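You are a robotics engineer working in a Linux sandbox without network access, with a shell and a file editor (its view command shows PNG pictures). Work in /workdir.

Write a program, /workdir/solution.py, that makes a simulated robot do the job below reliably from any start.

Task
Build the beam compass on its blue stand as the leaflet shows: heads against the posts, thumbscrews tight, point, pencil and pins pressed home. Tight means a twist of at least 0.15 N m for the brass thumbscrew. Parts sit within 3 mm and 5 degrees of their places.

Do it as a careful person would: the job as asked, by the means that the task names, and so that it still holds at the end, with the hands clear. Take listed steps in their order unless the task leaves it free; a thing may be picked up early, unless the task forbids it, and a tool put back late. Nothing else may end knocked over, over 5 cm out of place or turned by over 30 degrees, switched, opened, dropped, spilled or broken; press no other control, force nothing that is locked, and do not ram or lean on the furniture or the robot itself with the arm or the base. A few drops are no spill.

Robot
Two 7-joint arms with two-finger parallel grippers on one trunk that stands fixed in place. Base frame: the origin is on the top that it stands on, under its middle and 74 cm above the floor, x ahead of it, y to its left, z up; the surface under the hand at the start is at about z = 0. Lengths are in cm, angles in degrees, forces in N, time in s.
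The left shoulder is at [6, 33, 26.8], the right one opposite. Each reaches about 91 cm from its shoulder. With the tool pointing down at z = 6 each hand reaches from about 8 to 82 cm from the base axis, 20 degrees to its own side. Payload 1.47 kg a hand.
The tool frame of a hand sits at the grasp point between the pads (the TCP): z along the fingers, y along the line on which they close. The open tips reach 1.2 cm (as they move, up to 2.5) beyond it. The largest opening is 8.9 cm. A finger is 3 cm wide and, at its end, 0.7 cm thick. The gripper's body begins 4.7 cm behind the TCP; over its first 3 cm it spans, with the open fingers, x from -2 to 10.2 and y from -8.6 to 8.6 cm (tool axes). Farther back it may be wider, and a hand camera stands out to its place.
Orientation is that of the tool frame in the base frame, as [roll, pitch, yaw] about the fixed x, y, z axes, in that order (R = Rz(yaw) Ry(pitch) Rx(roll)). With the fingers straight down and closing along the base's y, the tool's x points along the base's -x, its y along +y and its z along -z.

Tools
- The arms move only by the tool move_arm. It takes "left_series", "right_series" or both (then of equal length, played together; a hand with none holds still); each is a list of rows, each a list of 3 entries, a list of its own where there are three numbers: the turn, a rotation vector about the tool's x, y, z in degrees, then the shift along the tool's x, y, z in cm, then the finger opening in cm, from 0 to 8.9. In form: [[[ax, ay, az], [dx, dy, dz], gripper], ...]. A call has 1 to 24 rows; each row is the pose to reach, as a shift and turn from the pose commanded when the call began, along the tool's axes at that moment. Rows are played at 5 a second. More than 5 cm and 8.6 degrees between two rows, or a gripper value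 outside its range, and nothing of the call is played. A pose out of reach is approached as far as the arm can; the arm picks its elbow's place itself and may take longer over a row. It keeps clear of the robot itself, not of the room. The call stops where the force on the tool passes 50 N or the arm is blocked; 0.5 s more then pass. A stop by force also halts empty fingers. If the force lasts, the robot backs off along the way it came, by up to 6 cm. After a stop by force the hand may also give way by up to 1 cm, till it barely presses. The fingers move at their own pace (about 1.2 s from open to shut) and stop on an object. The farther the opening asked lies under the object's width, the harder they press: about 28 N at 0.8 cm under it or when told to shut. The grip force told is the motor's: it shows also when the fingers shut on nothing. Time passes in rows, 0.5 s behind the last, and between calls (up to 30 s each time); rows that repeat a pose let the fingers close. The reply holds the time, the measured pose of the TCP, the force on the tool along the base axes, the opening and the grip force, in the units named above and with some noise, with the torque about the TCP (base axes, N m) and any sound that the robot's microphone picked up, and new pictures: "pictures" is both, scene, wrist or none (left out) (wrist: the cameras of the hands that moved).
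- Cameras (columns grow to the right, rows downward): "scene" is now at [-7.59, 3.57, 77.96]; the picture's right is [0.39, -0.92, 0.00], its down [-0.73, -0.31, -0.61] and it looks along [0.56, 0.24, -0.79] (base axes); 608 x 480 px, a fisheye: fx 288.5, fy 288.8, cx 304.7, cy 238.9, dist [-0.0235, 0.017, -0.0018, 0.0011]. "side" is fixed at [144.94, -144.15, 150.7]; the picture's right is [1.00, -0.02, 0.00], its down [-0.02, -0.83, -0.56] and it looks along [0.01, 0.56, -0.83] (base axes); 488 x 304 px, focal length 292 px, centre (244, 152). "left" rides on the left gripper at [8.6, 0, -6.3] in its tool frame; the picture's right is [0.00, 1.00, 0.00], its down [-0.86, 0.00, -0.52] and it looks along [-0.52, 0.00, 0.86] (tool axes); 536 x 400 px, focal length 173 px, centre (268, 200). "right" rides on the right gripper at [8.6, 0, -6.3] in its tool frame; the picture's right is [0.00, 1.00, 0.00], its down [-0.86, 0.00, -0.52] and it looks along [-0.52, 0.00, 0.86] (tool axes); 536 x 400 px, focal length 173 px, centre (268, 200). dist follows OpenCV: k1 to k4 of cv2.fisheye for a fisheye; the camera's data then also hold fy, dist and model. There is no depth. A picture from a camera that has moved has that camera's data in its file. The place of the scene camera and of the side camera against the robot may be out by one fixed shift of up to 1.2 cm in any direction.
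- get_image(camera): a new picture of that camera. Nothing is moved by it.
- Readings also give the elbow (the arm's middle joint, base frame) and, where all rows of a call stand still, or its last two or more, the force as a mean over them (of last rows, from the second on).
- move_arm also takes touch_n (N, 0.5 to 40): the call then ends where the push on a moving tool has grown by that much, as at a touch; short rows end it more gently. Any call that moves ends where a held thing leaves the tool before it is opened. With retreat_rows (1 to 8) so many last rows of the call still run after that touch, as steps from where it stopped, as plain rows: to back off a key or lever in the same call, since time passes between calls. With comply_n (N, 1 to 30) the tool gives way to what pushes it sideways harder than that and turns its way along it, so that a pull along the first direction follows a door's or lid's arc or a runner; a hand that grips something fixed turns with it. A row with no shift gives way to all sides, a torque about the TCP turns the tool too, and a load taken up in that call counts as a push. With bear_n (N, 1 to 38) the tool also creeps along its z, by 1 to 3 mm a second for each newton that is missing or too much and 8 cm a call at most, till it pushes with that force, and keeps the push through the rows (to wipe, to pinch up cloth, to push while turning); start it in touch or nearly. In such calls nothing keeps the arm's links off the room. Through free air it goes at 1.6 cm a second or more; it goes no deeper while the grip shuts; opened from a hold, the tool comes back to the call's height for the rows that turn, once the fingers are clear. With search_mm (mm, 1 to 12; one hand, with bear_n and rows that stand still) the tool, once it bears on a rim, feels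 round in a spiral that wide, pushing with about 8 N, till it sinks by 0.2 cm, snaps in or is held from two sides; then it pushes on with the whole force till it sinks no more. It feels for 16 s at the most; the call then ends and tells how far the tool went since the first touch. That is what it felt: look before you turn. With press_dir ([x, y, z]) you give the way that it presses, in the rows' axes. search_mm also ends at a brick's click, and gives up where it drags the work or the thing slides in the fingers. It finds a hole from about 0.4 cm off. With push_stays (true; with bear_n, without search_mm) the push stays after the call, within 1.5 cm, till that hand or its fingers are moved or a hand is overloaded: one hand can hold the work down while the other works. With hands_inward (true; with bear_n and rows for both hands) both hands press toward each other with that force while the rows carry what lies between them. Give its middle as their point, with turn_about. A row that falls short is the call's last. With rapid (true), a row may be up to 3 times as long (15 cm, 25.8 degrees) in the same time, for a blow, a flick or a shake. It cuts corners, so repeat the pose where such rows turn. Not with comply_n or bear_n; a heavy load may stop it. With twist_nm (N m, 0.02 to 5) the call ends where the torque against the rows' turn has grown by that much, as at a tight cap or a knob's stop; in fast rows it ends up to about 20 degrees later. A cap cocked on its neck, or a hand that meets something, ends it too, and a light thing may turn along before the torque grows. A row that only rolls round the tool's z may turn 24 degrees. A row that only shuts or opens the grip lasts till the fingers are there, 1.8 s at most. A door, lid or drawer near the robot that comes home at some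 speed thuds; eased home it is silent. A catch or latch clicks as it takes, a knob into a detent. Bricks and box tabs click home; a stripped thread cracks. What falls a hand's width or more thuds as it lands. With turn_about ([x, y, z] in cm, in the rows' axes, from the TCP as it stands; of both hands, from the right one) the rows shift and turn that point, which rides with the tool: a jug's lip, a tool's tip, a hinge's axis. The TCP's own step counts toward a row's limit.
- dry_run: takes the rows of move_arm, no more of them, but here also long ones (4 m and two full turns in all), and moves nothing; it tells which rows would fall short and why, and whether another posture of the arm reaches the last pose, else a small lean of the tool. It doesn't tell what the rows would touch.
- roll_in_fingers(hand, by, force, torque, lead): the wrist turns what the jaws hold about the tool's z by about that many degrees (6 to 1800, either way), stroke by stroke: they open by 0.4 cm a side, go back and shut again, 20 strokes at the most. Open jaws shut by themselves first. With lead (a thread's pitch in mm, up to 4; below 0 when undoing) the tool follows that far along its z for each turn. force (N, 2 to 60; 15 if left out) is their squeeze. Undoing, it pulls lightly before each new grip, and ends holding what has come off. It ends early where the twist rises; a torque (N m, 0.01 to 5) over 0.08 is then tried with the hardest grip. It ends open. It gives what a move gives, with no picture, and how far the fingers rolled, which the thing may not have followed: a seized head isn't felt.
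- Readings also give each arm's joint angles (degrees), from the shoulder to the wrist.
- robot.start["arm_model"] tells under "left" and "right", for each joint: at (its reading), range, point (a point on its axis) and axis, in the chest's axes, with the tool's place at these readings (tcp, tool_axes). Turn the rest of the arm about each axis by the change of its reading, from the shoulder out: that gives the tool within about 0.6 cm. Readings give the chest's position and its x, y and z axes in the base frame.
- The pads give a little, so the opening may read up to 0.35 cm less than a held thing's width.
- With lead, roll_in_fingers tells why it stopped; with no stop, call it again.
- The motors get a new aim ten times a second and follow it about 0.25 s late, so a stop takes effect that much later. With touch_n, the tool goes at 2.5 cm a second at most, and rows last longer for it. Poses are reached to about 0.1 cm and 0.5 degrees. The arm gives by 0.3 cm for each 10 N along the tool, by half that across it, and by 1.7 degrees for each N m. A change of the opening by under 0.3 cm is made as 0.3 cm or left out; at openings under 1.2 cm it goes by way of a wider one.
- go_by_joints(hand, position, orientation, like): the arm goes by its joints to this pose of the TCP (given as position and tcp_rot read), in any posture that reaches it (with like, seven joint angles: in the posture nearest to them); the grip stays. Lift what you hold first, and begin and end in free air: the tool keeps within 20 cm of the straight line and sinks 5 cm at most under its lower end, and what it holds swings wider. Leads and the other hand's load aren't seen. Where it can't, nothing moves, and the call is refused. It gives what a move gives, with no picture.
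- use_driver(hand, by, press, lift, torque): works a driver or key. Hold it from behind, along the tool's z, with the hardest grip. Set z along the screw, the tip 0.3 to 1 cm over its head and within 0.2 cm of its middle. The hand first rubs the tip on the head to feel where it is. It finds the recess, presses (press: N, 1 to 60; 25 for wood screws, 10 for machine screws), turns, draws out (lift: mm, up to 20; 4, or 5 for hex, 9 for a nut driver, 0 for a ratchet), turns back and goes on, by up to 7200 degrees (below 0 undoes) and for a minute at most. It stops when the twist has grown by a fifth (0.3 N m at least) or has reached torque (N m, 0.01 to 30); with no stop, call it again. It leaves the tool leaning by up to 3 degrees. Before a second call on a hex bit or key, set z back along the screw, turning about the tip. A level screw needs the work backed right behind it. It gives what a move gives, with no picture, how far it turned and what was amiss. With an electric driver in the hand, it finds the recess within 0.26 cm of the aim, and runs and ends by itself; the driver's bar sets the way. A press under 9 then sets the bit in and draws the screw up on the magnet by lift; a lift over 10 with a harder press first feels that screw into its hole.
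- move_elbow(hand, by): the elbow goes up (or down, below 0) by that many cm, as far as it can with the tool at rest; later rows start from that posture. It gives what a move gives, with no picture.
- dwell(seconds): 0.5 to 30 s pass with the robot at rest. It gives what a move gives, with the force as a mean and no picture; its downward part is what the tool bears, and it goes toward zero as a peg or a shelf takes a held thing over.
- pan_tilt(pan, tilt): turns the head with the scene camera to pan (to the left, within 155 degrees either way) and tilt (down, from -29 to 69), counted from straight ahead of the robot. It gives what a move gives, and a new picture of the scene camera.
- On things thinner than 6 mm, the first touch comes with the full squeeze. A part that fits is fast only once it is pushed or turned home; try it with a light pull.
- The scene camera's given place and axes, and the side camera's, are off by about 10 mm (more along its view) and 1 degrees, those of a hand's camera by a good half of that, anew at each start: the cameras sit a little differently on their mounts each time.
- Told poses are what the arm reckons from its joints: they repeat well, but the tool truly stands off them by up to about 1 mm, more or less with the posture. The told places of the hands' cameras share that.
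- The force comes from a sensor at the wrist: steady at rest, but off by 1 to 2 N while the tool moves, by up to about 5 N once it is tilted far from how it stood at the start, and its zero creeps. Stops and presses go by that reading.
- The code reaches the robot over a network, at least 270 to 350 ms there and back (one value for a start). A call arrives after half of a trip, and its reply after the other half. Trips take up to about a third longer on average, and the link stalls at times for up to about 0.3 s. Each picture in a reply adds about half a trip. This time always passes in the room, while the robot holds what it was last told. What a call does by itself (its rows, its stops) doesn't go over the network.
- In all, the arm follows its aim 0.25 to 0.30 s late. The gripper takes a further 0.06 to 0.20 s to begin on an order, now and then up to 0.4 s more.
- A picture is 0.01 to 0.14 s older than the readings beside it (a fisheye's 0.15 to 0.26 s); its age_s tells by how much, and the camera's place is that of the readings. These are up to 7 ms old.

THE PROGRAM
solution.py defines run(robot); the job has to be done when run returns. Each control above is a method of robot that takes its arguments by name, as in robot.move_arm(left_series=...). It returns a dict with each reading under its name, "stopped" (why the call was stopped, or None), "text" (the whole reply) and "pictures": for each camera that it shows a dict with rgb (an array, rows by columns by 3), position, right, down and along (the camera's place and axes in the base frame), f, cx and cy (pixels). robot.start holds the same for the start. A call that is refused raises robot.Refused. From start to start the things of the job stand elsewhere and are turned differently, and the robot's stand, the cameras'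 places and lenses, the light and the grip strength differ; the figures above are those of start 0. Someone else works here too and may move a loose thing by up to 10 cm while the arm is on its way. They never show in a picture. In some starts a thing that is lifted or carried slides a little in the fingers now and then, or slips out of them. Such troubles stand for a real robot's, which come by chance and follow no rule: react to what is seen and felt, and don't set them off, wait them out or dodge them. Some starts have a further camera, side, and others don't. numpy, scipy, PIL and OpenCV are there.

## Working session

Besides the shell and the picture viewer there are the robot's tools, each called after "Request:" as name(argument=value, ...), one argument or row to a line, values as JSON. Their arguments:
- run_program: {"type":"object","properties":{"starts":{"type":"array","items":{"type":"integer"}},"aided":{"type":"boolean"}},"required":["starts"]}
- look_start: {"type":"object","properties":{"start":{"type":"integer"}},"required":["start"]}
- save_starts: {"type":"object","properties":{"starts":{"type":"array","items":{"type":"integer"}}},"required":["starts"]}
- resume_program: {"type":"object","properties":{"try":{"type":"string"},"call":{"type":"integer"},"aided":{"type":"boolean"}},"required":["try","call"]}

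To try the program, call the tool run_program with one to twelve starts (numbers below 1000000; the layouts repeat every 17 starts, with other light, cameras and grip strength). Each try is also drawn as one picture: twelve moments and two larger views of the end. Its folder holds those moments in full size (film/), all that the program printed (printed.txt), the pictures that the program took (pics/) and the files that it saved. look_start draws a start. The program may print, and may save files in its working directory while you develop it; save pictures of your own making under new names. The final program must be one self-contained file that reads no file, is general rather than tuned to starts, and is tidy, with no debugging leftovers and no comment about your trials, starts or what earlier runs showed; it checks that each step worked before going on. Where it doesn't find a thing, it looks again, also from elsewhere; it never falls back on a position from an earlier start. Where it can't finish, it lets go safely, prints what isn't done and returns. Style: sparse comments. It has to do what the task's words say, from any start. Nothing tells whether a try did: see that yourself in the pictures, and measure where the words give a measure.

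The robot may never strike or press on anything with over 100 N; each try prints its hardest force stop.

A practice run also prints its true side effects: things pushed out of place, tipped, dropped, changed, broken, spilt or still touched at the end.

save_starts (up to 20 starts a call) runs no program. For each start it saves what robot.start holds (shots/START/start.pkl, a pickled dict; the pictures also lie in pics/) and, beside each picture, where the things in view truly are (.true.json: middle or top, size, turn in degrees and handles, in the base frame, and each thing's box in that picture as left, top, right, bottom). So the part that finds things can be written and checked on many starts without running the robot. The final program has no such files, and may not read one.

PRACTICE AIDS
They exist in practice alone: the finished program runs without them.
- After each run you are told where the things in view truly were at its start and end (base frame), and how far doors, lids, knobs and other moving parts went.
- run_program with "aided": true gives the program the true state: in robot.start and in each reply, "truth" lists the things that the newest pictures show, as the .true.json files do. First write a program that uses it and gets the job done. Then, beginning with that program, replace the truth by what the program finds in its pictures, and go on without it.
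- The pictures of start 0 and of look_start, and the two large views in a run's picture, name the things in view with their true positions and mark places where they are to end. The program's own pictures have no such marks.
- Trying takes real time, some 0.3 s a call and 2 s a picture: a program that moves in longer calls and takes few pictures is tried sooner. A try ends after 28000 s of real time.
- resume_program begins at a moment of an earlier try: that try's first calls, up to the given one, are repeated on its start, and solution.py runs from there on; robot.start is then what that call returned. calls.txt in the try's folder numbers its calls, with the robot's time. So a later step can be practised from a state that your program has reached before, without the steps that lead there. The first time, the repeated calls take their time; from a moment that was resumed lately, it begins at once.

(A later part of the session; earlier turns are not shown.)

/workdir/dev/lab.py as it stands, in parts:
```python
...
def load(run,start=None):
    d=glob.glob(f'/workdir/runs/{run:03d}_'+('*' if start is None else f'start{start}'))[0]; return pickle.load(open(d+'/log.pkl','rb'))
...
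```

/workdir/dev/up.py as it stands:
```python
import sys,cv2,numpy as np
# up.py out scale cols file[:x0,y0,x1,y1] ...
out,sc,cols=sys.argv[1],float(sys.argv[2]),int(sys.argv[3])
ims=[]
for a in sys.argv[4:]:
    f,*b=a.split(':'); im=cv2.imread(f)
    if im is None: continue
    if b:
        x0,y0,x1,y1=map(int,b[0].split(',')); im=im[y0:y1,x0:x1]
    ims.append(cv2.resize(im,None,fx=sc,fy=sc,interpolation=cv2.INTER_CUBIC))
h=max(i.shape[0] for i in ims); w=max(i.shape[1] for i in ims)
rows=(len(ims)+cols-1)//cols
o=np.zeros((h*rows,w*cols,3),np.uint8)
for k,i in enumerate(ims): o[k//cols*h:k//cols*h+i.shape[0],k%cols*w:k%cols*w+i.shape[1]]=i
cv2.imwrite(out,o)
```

View /workdir/d/o.png

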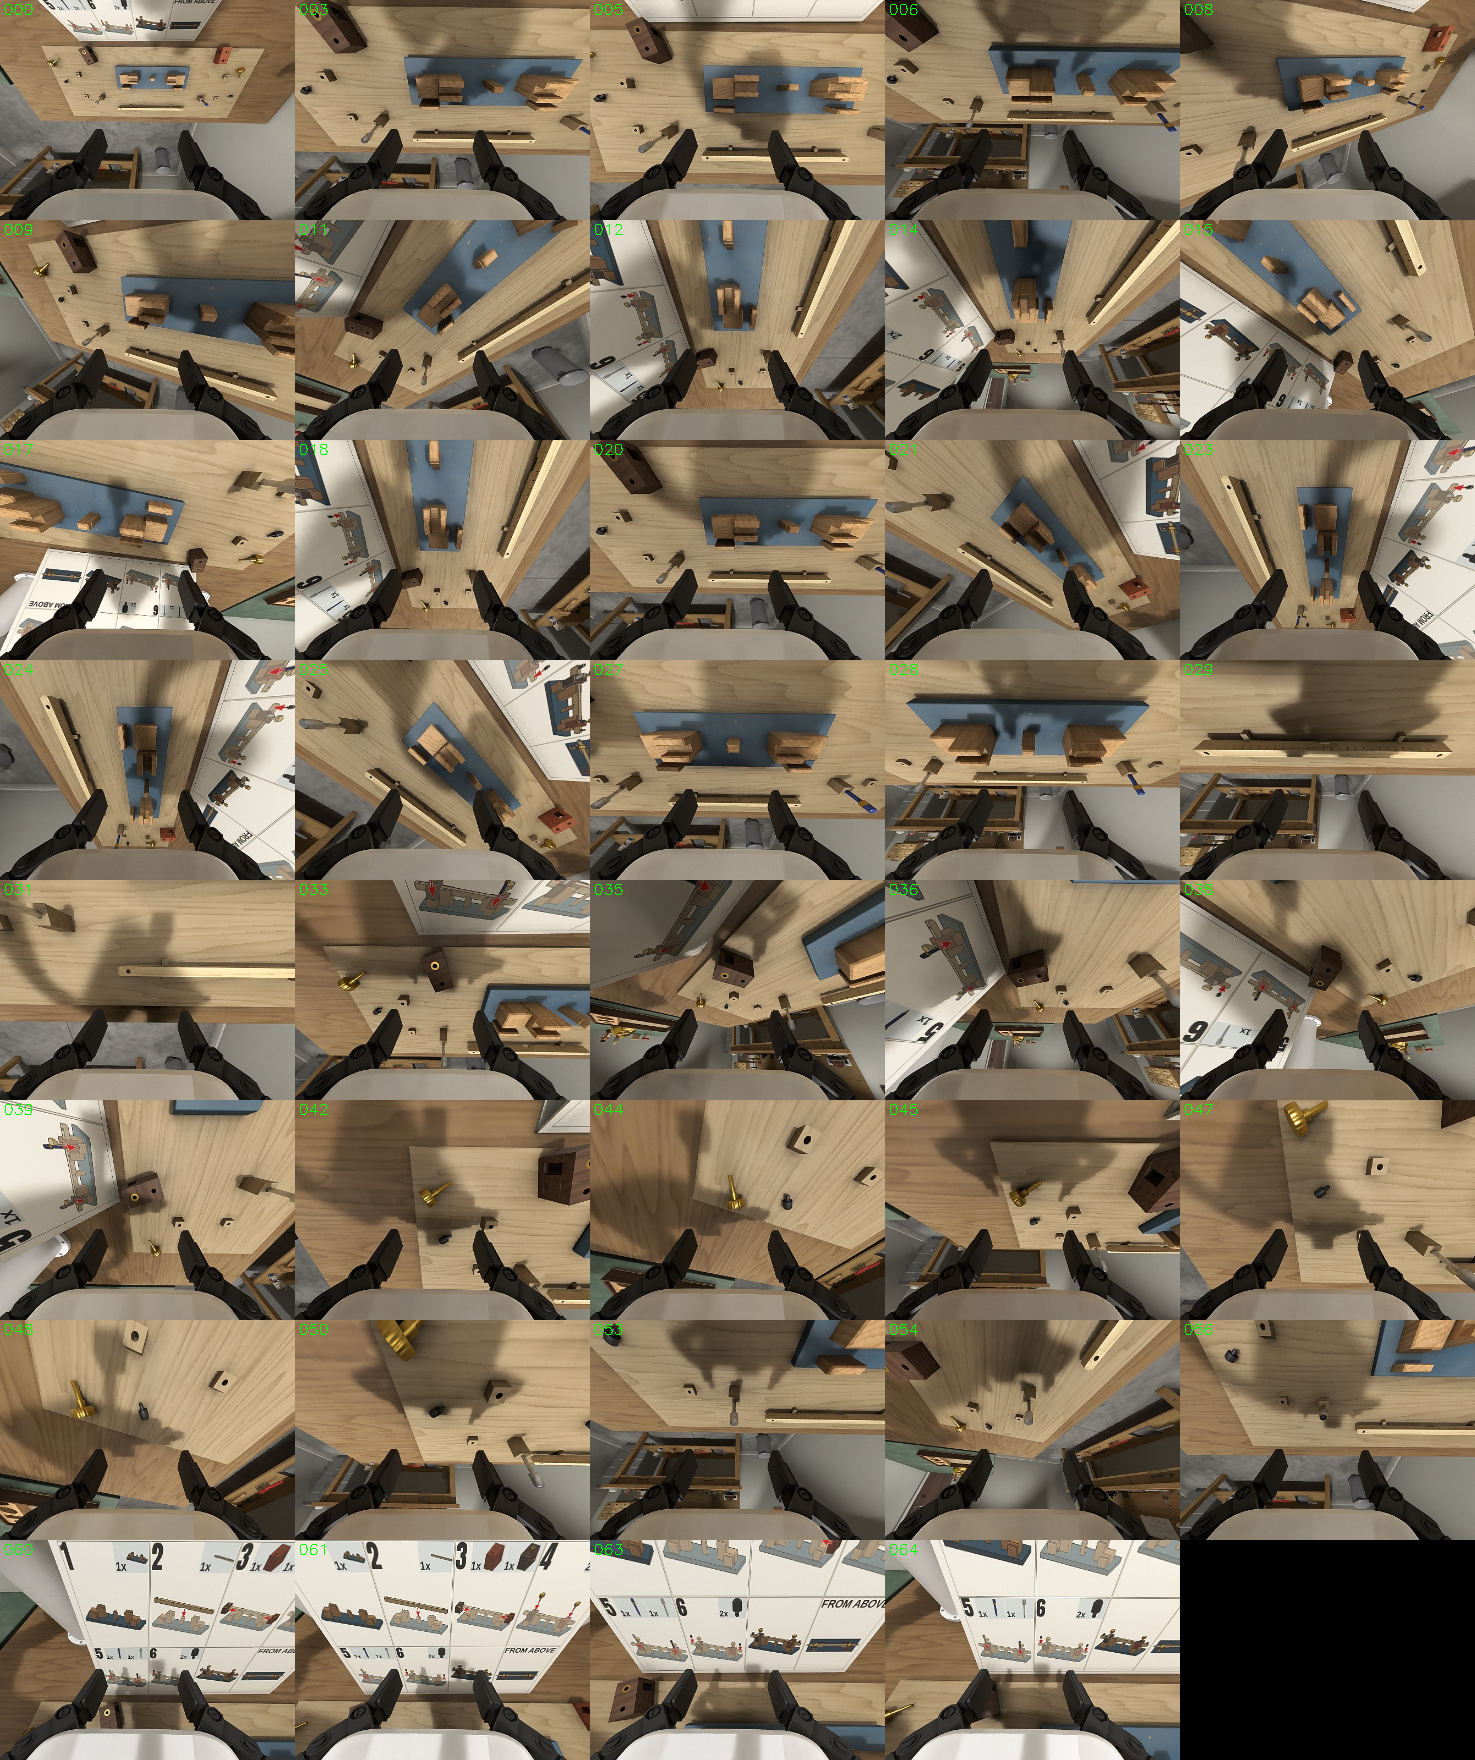

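```bash
cd /workdir; python3 - <<'E'
import json
for n in ('029','027','005','031'):
    j=json.load(open(f'runs/004_start2/pics/{n}_right.json')); print(n,j.get('position'),j.get('along'))
E
P=runs/004_start2/pics; python3 dev/up.py d/o.png 2.6 1 $P/029_right.png:0,110,536,210 $P/027_right.png:0,200,536,300 $P/061_right.png:0,60,536,200 $P/063_right.png:0,100,536,250
```

```text
029 [45.69, 5.09, 11.68] [0.8279, 0.0007, -0.5608]
027 [35.34, 5.15, 18.37] [0.5152, -0.0024, -0.8571]
005 [39.7, -3.9, 21.12] [0.1969, 0.0018, -0.9804]
031 [52.13, -7.9, 14.89] [0.3569, 0.0029, -0.9341]
```

View /workdir/d/o.png

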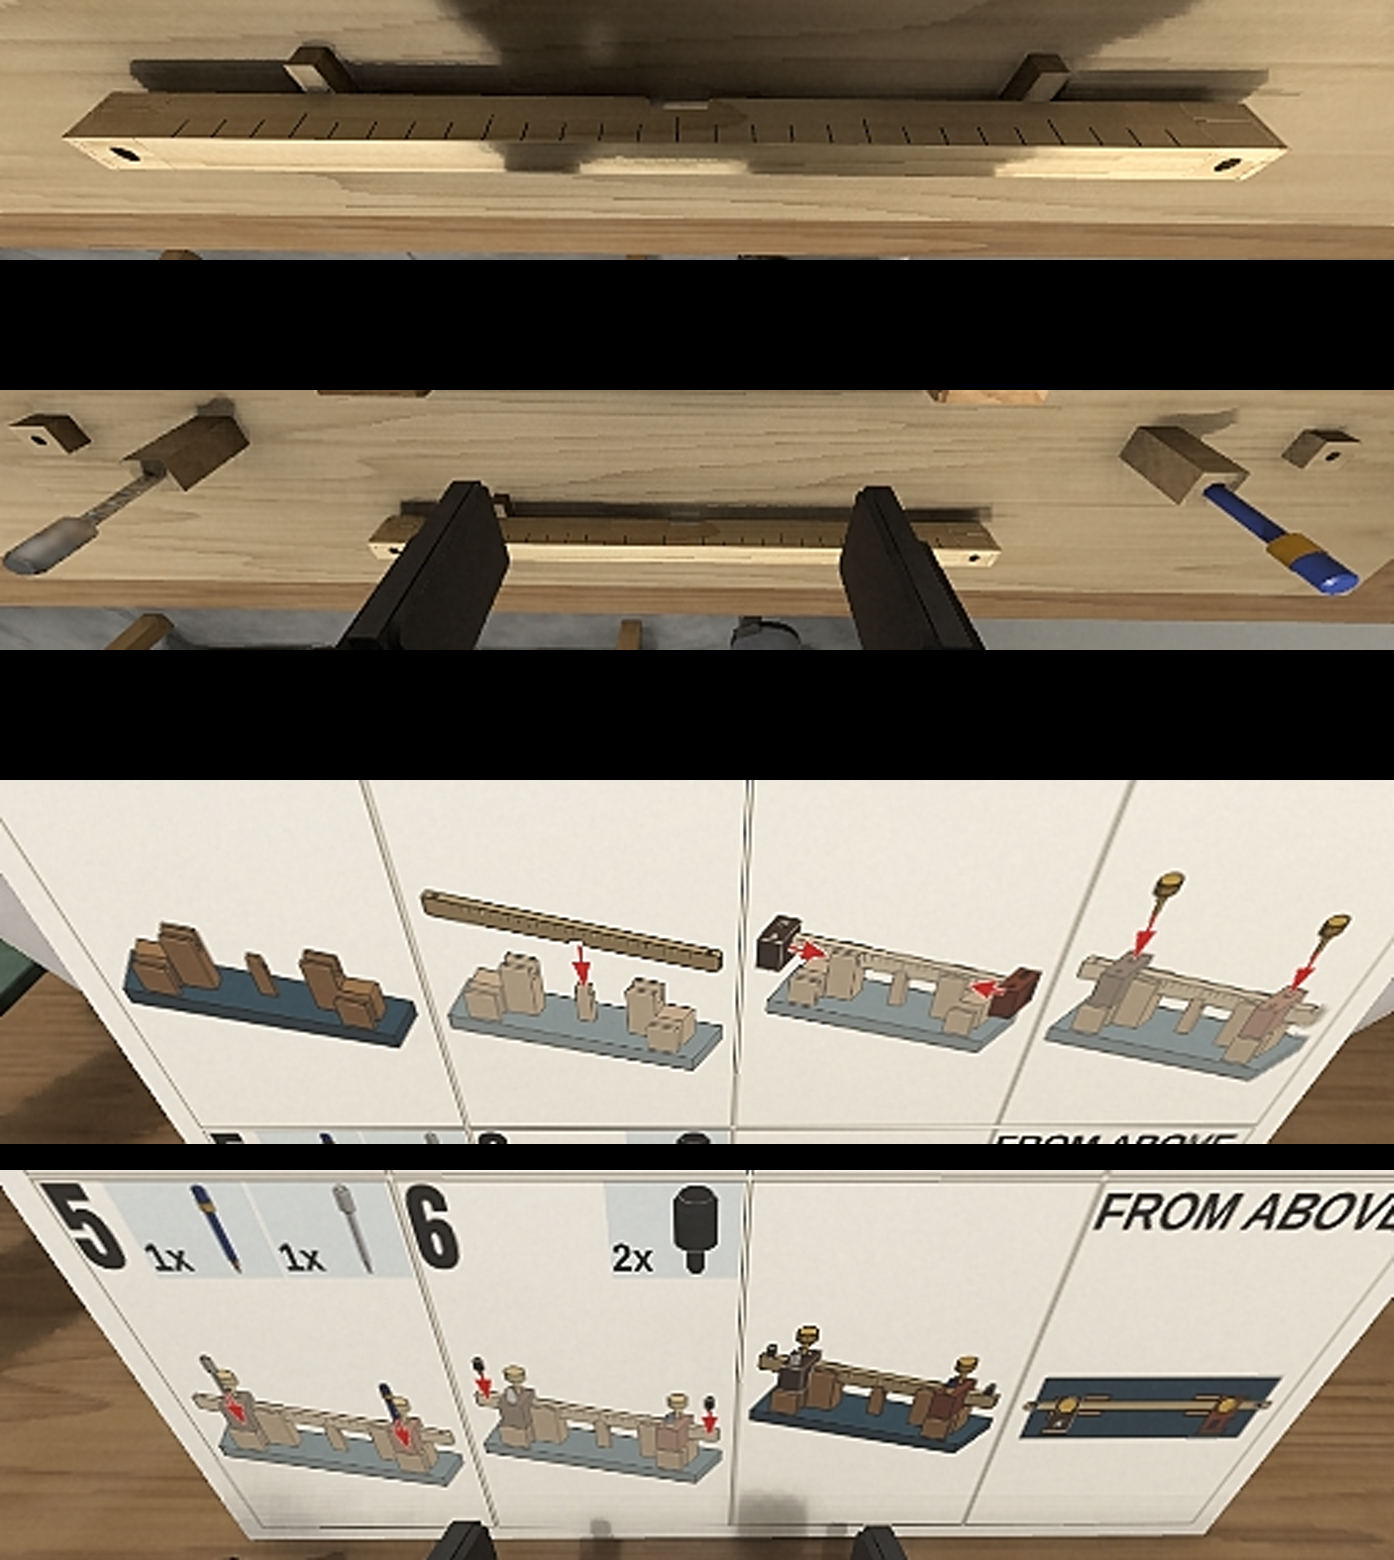

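```bash
cd /workdir; for r in 019 020 021 022 024 025 026 027 028; do echo "## $r"; grep -v '^[0-9]* -\?[0-9]* [0-9]*$' runs/${r}_*/printed.txt | sed -e 's/M \[[^]]*\]//' -e 's/  */ /g' | cut -c1-170 | head -42; done
```

```text
## 019
knob [ 34.5 -34.7 2.11] [ 32.59 -31.82 1.12]
 near brass thumbscrew [33.7, -33.5, 1.7] 165.0 73
 near brass thumbscrew [37.3, 41.5, 1.7] 74.0 73
grip t 211.8 [ 34.46 -34.71 3.71] [180. 0.1 -56.5] F [-0.1 0. 0.5] w 2.33 27.9 
 lifted brass thumbscrew [33.7, -33.5, 15.7] 167.0 74
 lifted brass thumbscrew [37.3, 41.5, 1.7] 74.0 73
 above dark sliding head [40.2, -5.5, 7.7] 90.0 1
 above red sliding head [40.2, 15.5, 7.7] 90.0 1
 above brass thumbscrew [39.0, -5.5, 12.6] -45.0 1
 above brass thumbscrew [37.3, 41.5, 1.7] 74.0 73
over t 223.0 [39.74 -6.8 13.77] [180. -74. 120.1] F [ 0. -1.3 0.8] w 2.33 28.4 
 over brass thumbscrew [39.0, -5.5, 11.8] -45.0 1
 over brass thumbscrew [37.3, 41.5, 1.7] 74.0 73
in t 225.0 [39.76 -6.83 13.65] [179.9 -74. 120.1] F [-0.2 -1.1 0.8] w 2.33 28.6 
in t 226.7 [39.77 -6.82 13.51] [180. -74. 120.1] F [ 0.1 -1.2 0.9] w 2.33 27.7 
in t 228.1 [39.77 -6.84 13.42] [180. -74. 120.1] F [ 0. -1.3 0.8] w 2.33 28.3 
in t 229.5 [39.77 -6.82 13.32] [180. -74. 120.1] F [ 0. -1.1 0.7] w 2.33 27.9 
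in t 231.0 [39.76 -6.83 13.19] [180. -74. 120.1] F [ 0. -1. 0.9] w 2.33 27.8 
in t 232.4 [39.76 -6.83 13.19] [180. -74. 120.1] F [ 0. -1. 0.9] w 2.33 28.1 
in t 234.0 [39.75 -6.82 13.1 ] [180. -74. 120.1] F [ 0. -0.9 0.8] w 2.33 28.1 
in t 235.7 [39.75 -6.81 12.97] [180. -74. 120.1] F [-0.1 -1.2 0.9] w 2.33 27.7 
in t 237.3 [39.75 -6.82 12.86] [179.3 -74. 120.2] F [ 0.4 -0.8 2.7] w 2.33 27.8 
in t 239.0 [39.75 -6.83 12.85] [179.1 -74.1 120.4] F [-0.2 -1.4 4.4] w 2.33 28.1 
in t 240.6 [39.76 -6.85 12.82] [179.5 -74.4 120.6] F [-0.4 -2. 8.5] w 2.33 27.1 
in t 242.2 [39.76 -6.84 12.81] [179.4 -74.5 120.7] F [-0.6 -2.2 10.9] w 2.33 28.2 
in t 243.9 [39.73 -6.81 12.85] [-179.8 -73.9 120. ] F [-0.1 -0.4 2.8] w 2.33 27.8 stopped in row 4 (right hand): the force on the tool changed by as much as 
 in dark sliding head [40.2, -5.6, 7.7] 89.0 1
 in red sliding head [40.3, 15.5, 7.7] 90.0 1
 in brass thumbscrew [39.0, -5.5, 11.0] -45.0 1
 in brass thumbscrew [37.3, 41.5, 1.7] 74.0 73
 let brass thumbscrew [39.0, -5.5, 11.0] -45.0 0
 let brass thumbscrew [37.3, 41.5, 1.7] 74.0 73
 back brass thumbscrew [39.0, -5.5, 11.0] -45.0 0
 back brass thumbscrew [37.3, 41.5, 1.7] 74.0 73
## 020
 above brass thumbscrew [39.0, -5.5, 11.0] -45.0 0
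 above brass thumbscrew [37.3, 41.5, 1.7] 74.0 73
at t 255.3 [38.97 -5.54 14.14] [-180. -0. 0.1] F [-0.1 0.2 0.5] w 4.0 0.2 
roll t 306.2 [38.95 -5.5 13.85] [-179.6 -0.1 -0.2] F [-0.1 -0.1 0.4] w 3.47 0.0 fingers rolled: 720.0 strokes: 6
time: 306.2
left_position: [40.03, 38.0, 27.95]
left_tcp_rot: [179.7, -0.1, 0.0]
left_contact_force: [0.1, 0.0, -0.3]
left_mean force: [0.06, 0.04, -0.2]
left_moment: [-0.01, 0.02, 0.01]
left_width: 7.53
left_gripper_force: 0.0
left_joint angles: [67.4, -54.5, -52.2, 130.2, -39.9, 90.2, 30.3]
left_elbow: [1.39, 54.9, 46.39]
right_position: [38.95, -5.5, 13.85]
right_tcp_rot: [-179.6, -0.1, -0.2]
right_contact_force: [-0.1, -0.1, 0.4]
right_mean force: [0.0, -0.15, 0.49]
right_moment: [0.02, 0.0, 0.0]
right_width: 3.47
right_gripper_force: 0.0
right_joint angles: [38.2, -0.8, 1.5, 133.8, 0.3, 46.7, 39.7]
right_elbow: [9.7, -29.9, 56.2]
chest position: [-0.0, 0.0, 26.79]
chest axes: [[1.0, 0.0, 0.0], [0.0, 1.0, 0.0], [0.0, 0.0, 1.0]]
head pan, tilt: [15.4, 59.0]
fingers rolled: 720.0
strokes: 6
{'stopped': None, 'time': 306.2, 'head pan, tilt': [15.4, 59.0], 'fingers rolled': 720.0, 'strokes': 6}
 rolled dark sliding head [40.2, -5.5, 7.7] 89.0 0
 rolled brass thumbscrew [39.0, -5.5, 10.8] -45.0 0
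 rolled brass thumbscrew [37.3, 41.5, 1.7] 74.0 73
 rolled compass stand [39.5, 5.0, 4.6] 90.0 0
roll t 356.6 [39. -5.55 13.66] [-179.2 -0.1 -0.5] F [0. 0.1 0.4] w 3.47 0.1 fingers rolled: 720.0 strokes: 6
time: 356.6
left_position: [40.03, 38.0, 27.95]
left_tcp_rot: [179.7, -0.1, 0.0]
left_contact_force: [0.0, 0.0, -0.2]
left_mean force: [0.06, -0.01, -0.23]
left_moment: [-0.02, 0.02, 0.02]
left_width: 7.53
left_gripper_force: 0.1
## 021
roll 0.15 t 393.7 [39.06 -5.53 13.63] [-179.2 -0.7 35.7] F [-0.3 -0.1 0.3] w 3.47 0.1 the twist at the wrist rose to the torque asked for fingers rolled: 1.0 strokes: 2
 rolled dark sliding head [40.2, -5.6, 7.7] 89.0 0
 rolled brass thumbscrew [39.0, -5.6, 10.6] 171.0 0
 rolled brass thumbscrew [37.3, 41.5, 1.7] 74.0 73
 rolled compass stand [39.5, 5.0, 4.6] 90.0 0
roll 0.2 t 406.4 [39.06 -5.54 13.62] [-179.2 -0.7 31.3] F [-0.1 -0.1 0.4] w 3.47 0.0 the twist at the wrist rose to the torque asked for fingers rolled: 1.0 strokes: 2
 rolled dark sliding head [40.2, -5.6, 7.7] 89.0 0
 rolled brass thumbscrew [38.9, -5.6, 10.6] 166.0 0
 rolled brass thumbscrew [37.3, 41.5, 1.7] 74.0 73
 rolled compass stand [39.5, 5.0, 4.6] 90.0 0
roll 0.25 t 419.3 [39.1 -5.54 13.6 ] [-179.4 -0.8 24.1] F [-0.2 0. 0.4] w 3.47 0.0 the twist at the wrist rose to the torque asked for fingers rolled: 1.0 strokes: 2
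 rolled dark sliding head [40.2, -5.6, 7.7] 89.0 0
 rolled brass thumbscrew [39.0, -5.6, 10.6] 160.0 0
 rolled brass thumbscrew [37.3, 41.5, 1.7] 74.0 73
 rolled compass stand [39.5, 5.0, 4.6] 90.0 0
roll 0.3 t 432.2 [39.09 -5.55 13.58] [-179.6 -0.9 14.3] F [-0.1 -0.1 0.2] w 3.47 0.1 the twist at the wrist rose to the torque asked for fingers rolled: 1.0 strokes: 2
 rolled dark sliding head [40.2, -5.6, 7.7] 89.0 0
 rolled brass thumbscrew [39.0, -5.6, 10.6] 150.0 0
 rolled brass thumbscrew [37.3, 41.5, 1.7] 74.0 73
 rolled compass stand [39.5, 5.0, 4.6] 90.0 0
roll 0.4 t 451.6 [38.85 -5.63 13.53] [-179.7 0.5 -120.4] F [-0.1 0.1 0.3] w 3.53 0.0 fingers rolled: 120.0 strokes: 3
 rolled dark sliding head [40.2, -5.5, 7.7] 88.0 0
 rolled brass thumbscrew [38.9, -5.5, 10.6] 128.0 0
 rolled brass thumbscrew [37.3, 41.5, 1.7] 74.0 73
 rolled compass stand [39.5, 5.0, 4.6] 90.0 0
roll 0.5 t 476.1 [38.85 -5.58 13.46] [-179.3 0. -59.6] F [-0.3 0.3 0.3] w 3.53 0.1 fingers rolled: 120.0 strokes: 3
 rolled dark sliding head [40.2, -5.6, 7.7] 89.0 0
 rolled brass thumbscrew [38.9, -5.6, 10.6] 125.0 0
 rolled brass thumbscrew [37.3, 41.5, 1.7] 74.0 73
 rolled compass stand [39.5, 5.0, 4.6] 90.0 0
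## 022
 near steel centre point [48.6, -17.9, 4.9] 90.0 1
grip t 390.6 [ 48.96 -17.95 9.92] [-179.9 -0.1 0. ] F [-0.1 -0.2 0.7] w 1.21 27.9 
 held steel centre point [48.6, -18.0, 4.9] 90.0 1
 lifted steel centre point [48.6, -18.0, 14.5] 90.0 1
 above dark sliding head [40.2, -5.6, 7.7] 89.0 0
 above steel centre point [41.8, -5.5, 14.0] 90.0 1
in t 398.1 [42.21 -5.52 18.68] [-179.9 -0.1 0. ] F [-0.1 -0.1 0.3] w 1.21 27.9 
in t 399.7 [42.19 -5.58 18.39] [179.9 0.1 0. ] F [-0.3 -0.1 0.2] w 1.21 27.4 
in t 401.4 [42.2 -5.56 18.04] [179.8 0.1 0. ] F [-0.4 0.2 0.2] w 1.21 28.2 
in t 403.0 [42.19 -5.56 17.7 ] [179.8 0.1 0. ] F [-0.1 0.3 0.3] w 1.21 28.2 
in t 404.6 [42.2 -5.54 17.34] [179.8 0.1 0. ] F [-0.1 0. 0.2] w 1.21 27.8 
in t 406.3 [42.19 -5.53 17.04] [179.8 0.1 0. ] F [-0.1 -0.1 0.3] w 1.21 28.0 
in t 407.9 [42.22 -5.53 16.78] [179.8 0.1 0. ] F [-0.1 0. 0.2] w 1.21 28.2 
in t 409.8 [42.21 -5.54 16.45] [179.8 0.1 0. ] F [-0.1 0. 0.4] w 1.21 27.9 
in t 411.6 [42.17 -5.58 16.04] [-179.7 0.1 -0.1] F [0.4 0.2 0.2] w 1.21 27.9 
in t 413.2 [42.15 -5.58 15.71] [-179.7 0.1 -0.1] F [ 0. -0.1 0.3] w 1.21 27.7 
in t 414.8 [42.26 -5.54 15.42] [179.8 -0. -0.1] F [-0.5 -0.1 0. ] w 1.21 28.0 
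in t 416.5 [42.18 -5.56 15.11] [179.8 -0. -0.1] F [ 0.3 -0.2 0.1] w 1.21 28.1 
in t 418.1 [42.17 -5.54 14.73] [179.8 -0. -0.1] F [ 0. -0.1 0.2] w 1.21 27.8 
in t 419.8 [42.2 -5.53 14.45] [179.8 -0. -0.1] F [-0.2 0.1 0.3] w 1.21 27.7 
in t 421.4 [42.21 -5.56 14.06] [-179.8 0.1 -0.1] F [ 0.2 -0.7 0.1] w 1.21 28.7 
in t 423.1 [42.2 -5.55 13.73] [-179.7 0.1 -0.1] F [-0.3 -0.2 0.1] w 1.21 27.8 
in t 424.7 [42.22 -5.58 13.45] [-179.8 -0.1 0.1] F [-0.1 0.1 0.1] w 1.21 28.2 
in t 426.3 [42.21 -5.57 13.1 ] [-179.8 -0.1 0.1] F [-0.2 -0.1 0.1] w 1.21 28.4 
in t 428.0 [42.23 -5.55 12.78] [-179.8 -0.1 0.1] F [-0.5 -0.1 0.1] w 1.21 27.6 
in t 429.6 [42.25 -5.56 12.45] [-179.8 -0.1 0.1] F [-0.2 -0.2 0.4] w 1.21 28.2 
in t 431.2 [42.26 -5.54 12.4 ] [179.9 -0.2 0. ] F [-0.4 -0.9 5.4] w 1.21 27.9 
 in dark sliding head [40.2, -5.5, 7.7] 89.0 2
 in steel centre point [41.8, -5.5, 7.4] 90.0 1
bear 5 t 433.7 [42.26 -5.53 12.4 ] [179.8 -0.2 -0. ] F [-0.6 -1.4 6.1] w 1.21 27.8 
 b steel centre point [41.8, -5.5, 7.4] 90.0 1
bear 10 t 436.2 [42.27 -5.52 12.4 ] [179.9 -0. 0.1] F [-2.5 -2.8 10.6] w 1.21 27.6 
 b steel centre point [41.8, -5.5, 7.4] 90.0 2
bear 15 t 438.7 [42.31 -5.5 12.39] [179.9 -0. 0. ] F [-4.4 -4.2 15.1] w 1.21 28.1 
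 b steel centre point [41.8, -5.5, 7.4] 90.0 2
bear 20 t 441.2 [42.4 -5.49 12.28] [-180. -0.2 0. ] F [-4.6 -5. 19. ] w 1.21 28.1 
 b steel centre point [41.8, -5.5, 7.4] 90.0 3
bear 25 t 443.7 [42.46 -5.49 11.99] [-179.9 -0.2 -0.1] F [-5.4 -6.3 25.1] w 1.21 27.9 
 b steel centre point [41.9, -5.5, 7.3] 91.0 3
bear 30 t 446.2 [42.49 -5.46 11.98] [-179.9 -0. 0. ] F [-7.2 -7.6 29.7] w 1.21 27.9 
 b steel centre point [41.9, -5.4, 7.3] 91.0 3
bear 35 t 448.7 [42.52 -5.42 11.94] [-179.9 -0. 0. ] F [-6.8 -7.9 33.2] w 1.21 28.2 
## 024
 above dark sliding head [40.2, -5.6, 7.7] 89.0 0
 above steel centre point [41.8, -5.6, 14.0] 90.0 1
in t 400.8 [42.2 -5.56 12.71] [-179.9 0.1 -0.4] F [-0.1 0. 0.2] w 1.21 27.8 
 pull t 402.8 [42.17 -5.56 13.02] [-179.9 0.1 -0.4] F [-0.1 0.2 -0.1] w 1.21 28.0 
 b dark sliding head [40.2, -5.5, 7.7] 89.0 0
 b steel centre point [41.8, -5.5, 8.0] 90.0 1
bear 2 t 409.0 [42.2 -5.55 12.41] [-179.9 0.1 0.1] F [-0.2 0. 1. ] w 1.21 27.7 
 pull t 411.6 [42.2 -5.55 12.9 ] [179.7 -0.1 0.1] F [-0.4 0.2 0.2] w 1.21 27.5 
 b dark sliding head [40.2, -5.5, 7.7] 89.0 0
 b steel centre point [41.8, -5.6, 7.9] 90.0 1
bear 4 t 417.6 [42.16 -5.52 12.4 ] [179.8 -0.2 0.1] F [ 0.7 -0.2 4.5] w 1.21 27.7 
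 pull t 420.2 [42.15 -5.65 12.83] [-179.9 0.4 -0.4] F [-0.1 0. 0. ] w 1.21 28.0 
 b dark sliding head [40.2, -5.6, 7.7] 89.0 0
 b steel centre point [41.7, -5.6, 7.8] 90.0 1
bear 7 t 426.0 [42.29 -5.59 12.4 ] [179.9 0.7 0.1] F [-0.6 0.3 5.6] w 1.21 28.0 
 pull t 428.6 [42.07 -5.67 12.63] [-180. 0.2 0.1] F [0.3 0. 0.1] w 1.21 28.0 
 b dark sliding head [40.2, -5.6, 7.7] 89.0 0
 b steel centre point [41.7, -5.7, 7.6] 90.0 0
bear 10 t 434.1 [42.24 -5.54 12.4 ] [-180. -0.1 0. ] F [-1.2 -0.6 11.5] w 1.21 27.6 
 pull t 436.8 [42.04 -5.63 12.45] [179.8 -0.2 -0.2] F [2.4 0.5 0.9] w 1.21 28.3 
 b dark sliding head [40.2, -5.6, 7.7] 89.0 0
 b steel centre point [41.7, -5.6, 7.4] 90.0 0
bear 14 t 442.7 [42.24 -5.54 12.37] [-179.9 0.6 0.1] F [-1. -1.9 14.7] w 1.21 27.8 
 pull t 445.6 [42.1 -5.65 12.39] [179.9 0.2 0.1] F [1.6 0.8 3.3] w 1.21 27.8 
 b dark sliding head [40.2, -5.6, 7.7] 89.0 2
 b steel centre point [41.7, -5.7, 7.4] 90.0 1
bear 19 t 451.3 [42.23 -5.62 12.32] [-179.6 -0.1 0.1] F [ 0.6 -0.2 17.5] w 1.21 27.9 
 pull t 454.1 [42.12 -5.62 12.35] [179.7 0.1 0.1] F [2.7 0.8 6.1] w 1.21 27.9 
 b dark sliding head [40.1, -5.6, 7.7] 89.0 2
 b steel centre point [41.7, -5.6, 7.4] 90.0 2
 up dark sliding head [40.1, -5.6, 7.7] 88.0 1
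 up steel centre point [41.6, -5.7, 7.4] 92.0 1
 up compass stand [39.4, 5.0, 4.6] 90.0 0
## 025
 above dark sliding head [40.2, -5.6, 7.7] 89.0 0
 above steel centre point [41.8, -5.6, 14.0] 91.0 2
in t 400.8 [42.17 -5.53 12.75] [-179.9 -0.1 0.1] F [-0.2 0. 0.2] w 1.21 28.4 
bear 3 t 405.3 [42.19 -5.52 12.45] [-179.9 -0.1 0.1] F [-0.3 -0.1 3.1] w 1.21 27.9 
 pull t 407.7 [42.19 -5.53 12.88] [-179.9 -0.2 0.1] F [0. 0. 0.2] w 1.21 27.5 
 b dark sliding head [40.3, -5.5, 7.7] 89.0 1
 b steel centre point [41.8, -5.6, 7.8] 91.0 2
bear 6 t 412.8 [42.25 -5.52 12.43] [-180. 0.3 -0.2] F [-1. -1.6 6.5] w 1.21 28.0 
 pull t 415.7 [42.11 -5.63 12.72] [179.9 0.2 -0.2] F [-0.3 0. 0. ] w 1.21 29.1 
 b dark sliding head [40.2, -5.6, 7.7] 89.0 0
 b steel centre point [41.7, -5.6, 7.7] 91.0 1
bear 10 t 420.5 [42.16 -5.6 12.45] [-179.8 -0. -0.2] F [-0.1 -0.2 9.3] w 1.21 28.2 
 pull t 423.3 [42.1 -5.63 12.55] [179.4 0.1 0.3] F [ 0.3 1.3 -0.5] w 1.21 27.0 
 b dark sliding head [40.2, -5.6, 7.7] 89.0 0
 b steel centre point [41.7, -5.6, 7.5] 91.0 1
bear 14 t 427.6 [42.21 -5.58 12.42] [179.9 -0.1 0.3] F [-0.5 -0.9 14.9] w 1.21 28.4 
 pull t 430.8 [41.97 -5.74 12.54] [179.7 0.5 -0.2] F [ 1.5 2.3 -1.1] w 1.21 27.8 
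 b dark sliding head [40.1, -5.6, 7.7] 88.0 0
 b steel centre point [41.6, -5.7, 7.5] 91.0 0
bear 19 t 435.1 [42.14 -5.69 12.36] [-179.7 0.1 -0.2] F [ 0.4 0.1 17.5] w 1.21 27.8 
 pull t 438.7 [42. -5.73 12.43] [179.6 0.2 -0.1] F [2.3 1. 0.4] w 1.21 27.8 
 b dark sliding head [40.1, -5.6, 7.7] 88.0 1
 b steel centre point [41.6, -5.7, 7.4] 92.0 1
 up dark sliding head [40.1, -5.6, 7.7] 88.0 1
 up steel centre point [41.6, -5.7, 7.4] 98.0 1
 up compass stand [39.4, 5.0, 4.6] 90.0 0
 near black stop pin [41.3, -32.3, 1.5] -144.0 90
 near black stop pin [47.6, 42.3, 1.5] -176.0 90
 near clamping bar [14.0, -16.2, -20.6] 90.0 0
grip t 455.3 [ 42.1 -33.29 3.6 ] [179.8 -0.1 -54.8] F [-0.2 0. 0.6] w 1.15 28.3 
 held black stop pin [41.4, -32.3, 1.5] -145.0 90
 held black stop pin [47.6, 42.3, 1.5] -176.0 90
 held clamping bar [14.0, -16.2, -20.6] 90.0 0
 lifted black stop pin [41.4, -32.3, 11.5] -144.0 90
 lifted black stop pin [47.6, 42.3, 1.5] -176.0 90
 above compass beam [38.9, 4.9, 7.6] 90.0 1
 above black stop pin [39.0, -9.8, 10.6] -75.0 0
 above black stop pin [47.6, 42.3, 1.5] -176.0 90
 above clamping bar [14.0, -16.2, -20.6] 90.0 0
over t 467.9 [ 38.97 -11.89 11.07] [ 44.8 -90. -135. ] F [-0.6 -1.1 1.5] w 1.15 28.2 
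 over black stop pin [39.0, -9.8, 9.9] -75.0 0
 over black stop pin [47.6, 42.3, 1.5] -176.0 90
## 026
 over black stop pin [39.0, -9.9, 9.5] -74.0 4
 over black stop pin [47.6, 42.3, 1.5] -176.0 90
holdtouch t 501.0 [39.05 11.67 10.9 ] [-180. -0.1 89.8] F [-0.3 0.4 0. ] w 0.0 22.2 stopped in row 6 (left hand): the force on the tool changed by as much as w
hold t 503.8 [39.08 11.64 10.89] [179.7 0.1 90.2] F [ 1.1 -0.9 13.5] w 0.0 21.9 
pin t 505.3 [39. -9.88 13.31] [-180. -0. 0.] F [-0.2 -0.1 0.5] w 0.0 22.7 
pin t 506.7 [39.02 -9.89 13.2 ] [-180. -0. 0.] F [-0.2 0.1 0.6] w 0.0 22.3 
 p black stop pin [39.0, -9.9, 9.5] -74.0 4
 p black stop pin [47.6, 42.3, 1.5] -176.0 90
pin t 508.6 [39.02 -9.91 13.12] [-180. -0. 0.] F [-0.2 0. 0.6] w 0.0 23.1 
pin t 510.0 [39.03 -9.88 13.07] [180. -0. 0.] F [-0.1 0.2 1.2] w 0.0 22.7 
 p black stop pin [39.0, -9.9, 9.5] -74.0 3
 p black stop pin [47.6, 42.3, 1.5] -176.0 90
pin t 511.9 [39.03 -9.86 13.02] [180. -0. 0.] F [-0.5 0.3 2.8] w 0.0 21.5 
pin t 513.3 [39.03 -9.84 12.93] [180. -0. 0.] F [-0.5 0.2 3.8] w 0.0 22.5 
 p black stop pin [39.0, -9.9, 9.4] -74.0 3
 p black stop pin [47.6, 42.3, 1.5] -176.0 90
pin t 515.2 [39.06 -9.82 12.89] [180. -0.1 0. ] F [-0.5 -0.3 4.7] w 0.0 21.6 
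pin t 516.7 [39.03 -9.8 12.83] [180. -0.1 0. ] F [-0.7 -0.3 6.6] w 0.0 21.8 
 p black stop pin [39.0, -9.8, 9.3] -74.0 3
 p black stop pin [47.6, 42.3, 1.5] -176.0 90
pin t 518.6 [39.11 -9.82 12.82] [-179.9 -0.1 0.1] F [-1.1 0. 7.1] w 0.0 22.3 
pin t 520.1 [39.11 -9.78 12.78] [-179.9 -0.1 0. ] F [-1.2 -0.5 8.4] w 0.0 22.1 
 p black stop pin [39.0, -9.8, 9.2] -74.0 5
 p black stop pin [47.6, 42.3, 1.5] -175.0 90
pin t 522.0 [39.12 -9.77 12.75] [-179.8 -0.1 0. ] F [-2.1 -0.3 10.7] w 0.0 22.1 
pin t 523.4 [39.13 -9.77 12.75] [-179.8 -0.1 0. ] F [-2. -0.1 10.7] w 0.0 21.8 
 p black stop pin [39.0, -9.8, 9.2] -74.0 6
 p black stop pin [47.6, 42.3, 1.5] -175.0 90
pin t 525.3 [39.16 -9.71 12.69] [-179.8 -0.1 0. ] F [-3. -0.6 13. ] w 0.0 21.4 
pin t 526.7 [39.15 -9.73 12.66] [-179.7 -0.1 0. ] F [-2.9 -0.2 14.6] w 0.0 22.5 
 p black stop pin [39.0, -9.8, 9.1] -74.0 5
 p black stop pin [47.6, 42.3, 1.5] -175.0 90
pin t 528.6 [39.12 -9.73 12.63] [-179.8 -0. 0. ] F [-4. -1.3 15.7] w 0.0 22.0 
pin t 530.0 [39.12 -9.66 12.58] [-179.8 -0. 0. ] F [-5. -1.8 17.6] w 0.0 21.7 
 p black stop pin [39.0, -9.8, 9.1] -74.0 6
 p black stop pin [47.6, 42.3, 1.5] -175.0 90
pin t 531.9 [39.13 -9.66 12.57] [-179.7 -0.1 0. ] F [-4.4 -1.1 19.4] w 0.0 21.8 
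pin t 533.3 [39.14 -9.65 12.56] [-179.7 -0.1 0. ] F [-5.4 -1.9 21.9] w 0.0 21.9 
 p black stop pin [39.1, -9.8, 9.1] -74.0 6
 p black stop pin [47.6, 42.3, 1.5] -175.0 90
pin t 535.2 [39.16 -9.64 12.55] [-179.7 -0. 0. ] F [-6.2 -2.7 24.3] w 0.0 22.1 
pin t 536.7 [39.16 -9.67 12.54] [-179.7 -0.1 0. ] F [-5.8 -2.4 23.9] w 0.0 22.3 
## 027
 over black stop pin [39.0, -9.9, 9.5] -74.0 4
 over black stop pin [47.6, 42.3, 1.5] -176.0 90
holdtouch t 501.0 [39.04 11.69 10.93] [-179.9 -0. 90. ] F [-0.3 0.2 -0.2] w 0.0 22.6 stopped in row 6 (left hand): the force on the tool changed by as much as w
hold t 503.8 [39.06 11.66 10.92] [179.6 -0. 90. ] F [ 0.9 0.1 12.2] w 0.0 21.8 
touch t 505.8 [39.03 -9.86 13. ] [179.9 -0.1 0.2] F [-0.3 -0.2 0.7] w 0.0 22.4 stopped in row 6 (right hand): the force on the tool changed by as much as 
bear 6 t 509.1 [39.14 -9.82 12.83] [-179.9 -0.2 0.2] F [-0.7 -0.3 6.1] w 0.0 22.7 
['stopped', 'text', 'time', 'head pan, tilt', 'truth', 'pictures']
 p black stop pin [39.0, -9.9, 9.3] -74.0 5
 p black stop pin [47.6, 42.3, 1.5] -176.0 90
bear 12 t 512.7 [39.03 -9.69 12.65] [-180. 0.2 0.2] F [-1.3 -0.4 11.6] w 0.0 21.6 
['stopped', 'text', 'time', 'head pan, tilt', 'truth', 'pictures']
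 p black stop pin [39.0, -9.8, 9.1] -74.0 3
 p black stop pin [47.6, 42.3, 1.5] -175.0 90
bear 18 t 516.4 [38.96 -9.76 12.16] [-179.8 -0.1 0.2] F [-1. -0.4 17.4] w 0.0 21.8 heard: snap
['stopped', 'text', 'time', 'head pan, tilt', 'heard', 'truth', 'pictures']
 p black stop pin [38.9, -9.9, 8.7] -74.0 0
 p black stop pin [47.6, 42.3, 1.5] -175.0 90
bear 24 t 520.1 [38.97 -9.77 12.16] [-179.7 -0.1 0.2] F [-0.1 0.4 22.2] w 0.0 21.9 
['stopped', 'text', 'time', 'head pan, tilt', 'truth', 'pictures']
 p black stop pin [38.9, -9.9, 8.7] -74.0 0
 p black stop pin [47.6, 42.3, 1.5] -175.0 90
bear 30 t 523.8 [38.96 -9.78 12.15] [-179.5 -0.3 0.2] F [-0.6 0.2 29.4] w 0.0 22.5 
['stopped', 'text', 'time', 'head pan, tilt', 'truth', 'pictures']
 p black stop pin [38.9, -9.9, 8.7] -74.0 0
 p black stop pin [47.6, 42.3, 1.5] -175.0 90
bear 35 t 527.4 [38.95 -9.79 12.14] [-179.2 -0.5 0.2] F [-0.6 0.7 36.5] w 0.0 22.2 
['stopped', 'text', 'time', 'head pan, tilt', 'truth', 'pictures']
 p black stop pin [38.9, -9.9, 8.7] -74.0 0
 p black stop pin [47.6, 42.3, 1.5] -175.0 90
bear 38 t 531.1 [38.94 -9.8 12.14] [-179.2 -0.6 0.2] F [ 0.4 0.8 37.7] w 0.0 22.2 
['stopped', 'text', 'time', 'head pan, tilt', 'truth', 'pictures']
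 p black stop pin [38.9, -9.9, 8.7] -74.0 0
 p black stop pin [47.6, 42.3, 1.5] -175.0 90
pin t 533.0 [38.94 -9.8 12.13] [-179.2 -0.6 0.2] F [-0.5 0.1 40.2] w 0.0 22.4 
pin t 534.4 [38.94 -9.8 12.13] [-179.2 -0.6 0.2] F [-1.5 -0.8 42.6] w 0.0 22.1 
pin t 535.9 [38.95 -9.8 12.11] [-179.2 -0.6 0.1] F [-2.5 -1.4 45.1] w 0.0 22.2 
pin t 537.3 [38.96 -9.82 12.11] [-179.2 -0.6 0.1] F [-3.5 -2.3 47.4] w 0.0 21.8 
 up compass beam [39.0, 4.9, 7.6] 90.0 0
 up black stop pin [38.9, -9.9, 8.7] -74.0 1
 up black stop pin [47.6, 42.3, 1.5] -175.0 90
 up clamping bar [14.0, -16.2, -20.6] 90.0 0
 up compass beam [39.0, 4.9, 7.6] 90.0 0
## 028
 above dark sliding head [40.2, -5.5, 7.7] 90.0 1
 above red sliding head [40.2, 15.5, 7.7] 90.0 1
 above brass thumbscrew [38.9, -5.4, 12.5] -45.0 1
 above brass thumbscrew [37.3, 41.5, 1.7] 74.0 73
screw 0 0 start [-0.03 0.01 0.29] end [-0.01 0.01 0.08] F [0.1 0.1 1.1] True None
screw 0.1 0 start [0.09 0.01 0.32] end [0.1 0.01 0.11] F [-0.1 0.2 1.5] True None
screw -0.1 0 start [-0.1 -0.04 0.27] end [-0.12 -0.05 0.1 ] F [-0.1 0.3 1.3] True None
screw 0 0.1 start [-0.02 0.07 0.3 ] end [0.04 0.07 0.1 ] F [-0.3 0.4 1.4] True None
screw 0 -0.1 start [ 0. -0.09 0.32] end [-0.02 -0.1 -0.48] F [ 0.4 -0.4 0.5] False None
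screw 0.17 0 start [0.16 0.01 0.28] end [ 0.13 -0.01 -0.44] F [-0.2 -0.7 2.2] False None
screw -0.17 0 start [-0.18 -0.04 0.32] end [-0.22 0.03 -0.44] F [-0.6 -0.6 0.9] False None
screw 0 0.17 start [-0.12 0.18 0.32] end [-0.05 0.21 -0.4 ] F [-0.6 -1. 2.1] False None
screw 0 -0.17 start [ 0. -0.17 0.28] end [-0.01 -0.16 -0.47] F [ 0.8 -0.3 2.5] False None
screw 0.25 0 start [0.25 0.02 0.33] end [ 0.27 0. -0.46] F [ 1.8 -1.4 2.8] False None
screw 0 -0.25 start [ 0.06 -0.24 0.32] end [ 0.05 -0.27 -0.38] F [ 0.4 -1.4 2.2] False None
 after compass beam [39.0, 5.2, 8.0] 90.0 2
 after dark sliding head [40.2, -5.8, 8.5] 90.0 1
 after brass thumbscrew [38.9, -5.7, 11.8] -45.0 1
 after brass thumbscrew [37.3, 41.5, 1.7] 74.0 73
 after compass stand [39.5, 5.1, 4.6] 90.0 0
search t 318.2 [39.31 -7.59 12.99] [176.9 -73.7 118.2] F [ 6.5 -1.5 7.7] w 2.33 27.9 the right tool went since the first touch: [-0.69, -0.81, -0.02]
[-0.45 -0.78 -0.54]
 after compass beam [38.9, 5.2, 7.8] 90.0 2
 after dark sliding head [40.0, -6.0, 7.7] 90.0 2
 after brass thumbscrew [38.7, -6.1, 11.0] -49.0 2
 after brass thumbscrew [37.3, 41.5, 1.7] 74.0 73
 after compass stand [39.4, 5.4, 4.6] 90.0 1
search t 343.1 [39.26 -7.61 12.89] [177.3 -74.4 122.6] F [ 1.3 -1. 10.5] w 2.33 27.5 the right tool went since the first touch: [-0.51, -0.44, -0.04]
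[-0.5 -0.8 -0.64]
 after compass beam [38.7, 5.9, 8.0] 89.0 2
 after dark sliding head [39.7, -6.0, 7.7] 89.0 2
 after brass thumbscrew [38.5, -6.1, 10.9] -45.0 2
 after brass thumbscrew [37.3, 41.5, 1.7] 74.0 73
 after compass stand [39.2, 5.3, 4.6] 89.0 0
 above compass beam [39.1, 6.6, 8.1] 90.0 2
 above black stop pin [39.1, -9.8, 10.6] -70.0 0
 above black stop pin [47.6, 42.3, 1.5] -175.0 90
 above clamping bar [14.0, -16.2, -20.6] 90.0 0
pin 0 0 start [0.05 0.01 0.33] end [-0.01 -0.06 -0.59] F [ 0. -0.3 -0.2] False None
pin 0.1 0 start [ 0.08 -0.01 0.3 ] end [ 0.1 -0.02 -0.55] F [ 0.1 -0.1 0.3] False None
pin -0.1 0 start [-0.12 0.03 0.36] end [-0.08 -0.01 -0.59] F [ 0.2 -0.9 0.6] False None
pin 0 0.1 start [-0.02 0.09 0.26] end [ 0. 0.07 -0.46] F [ 0. -0.6 2.9] False None
```

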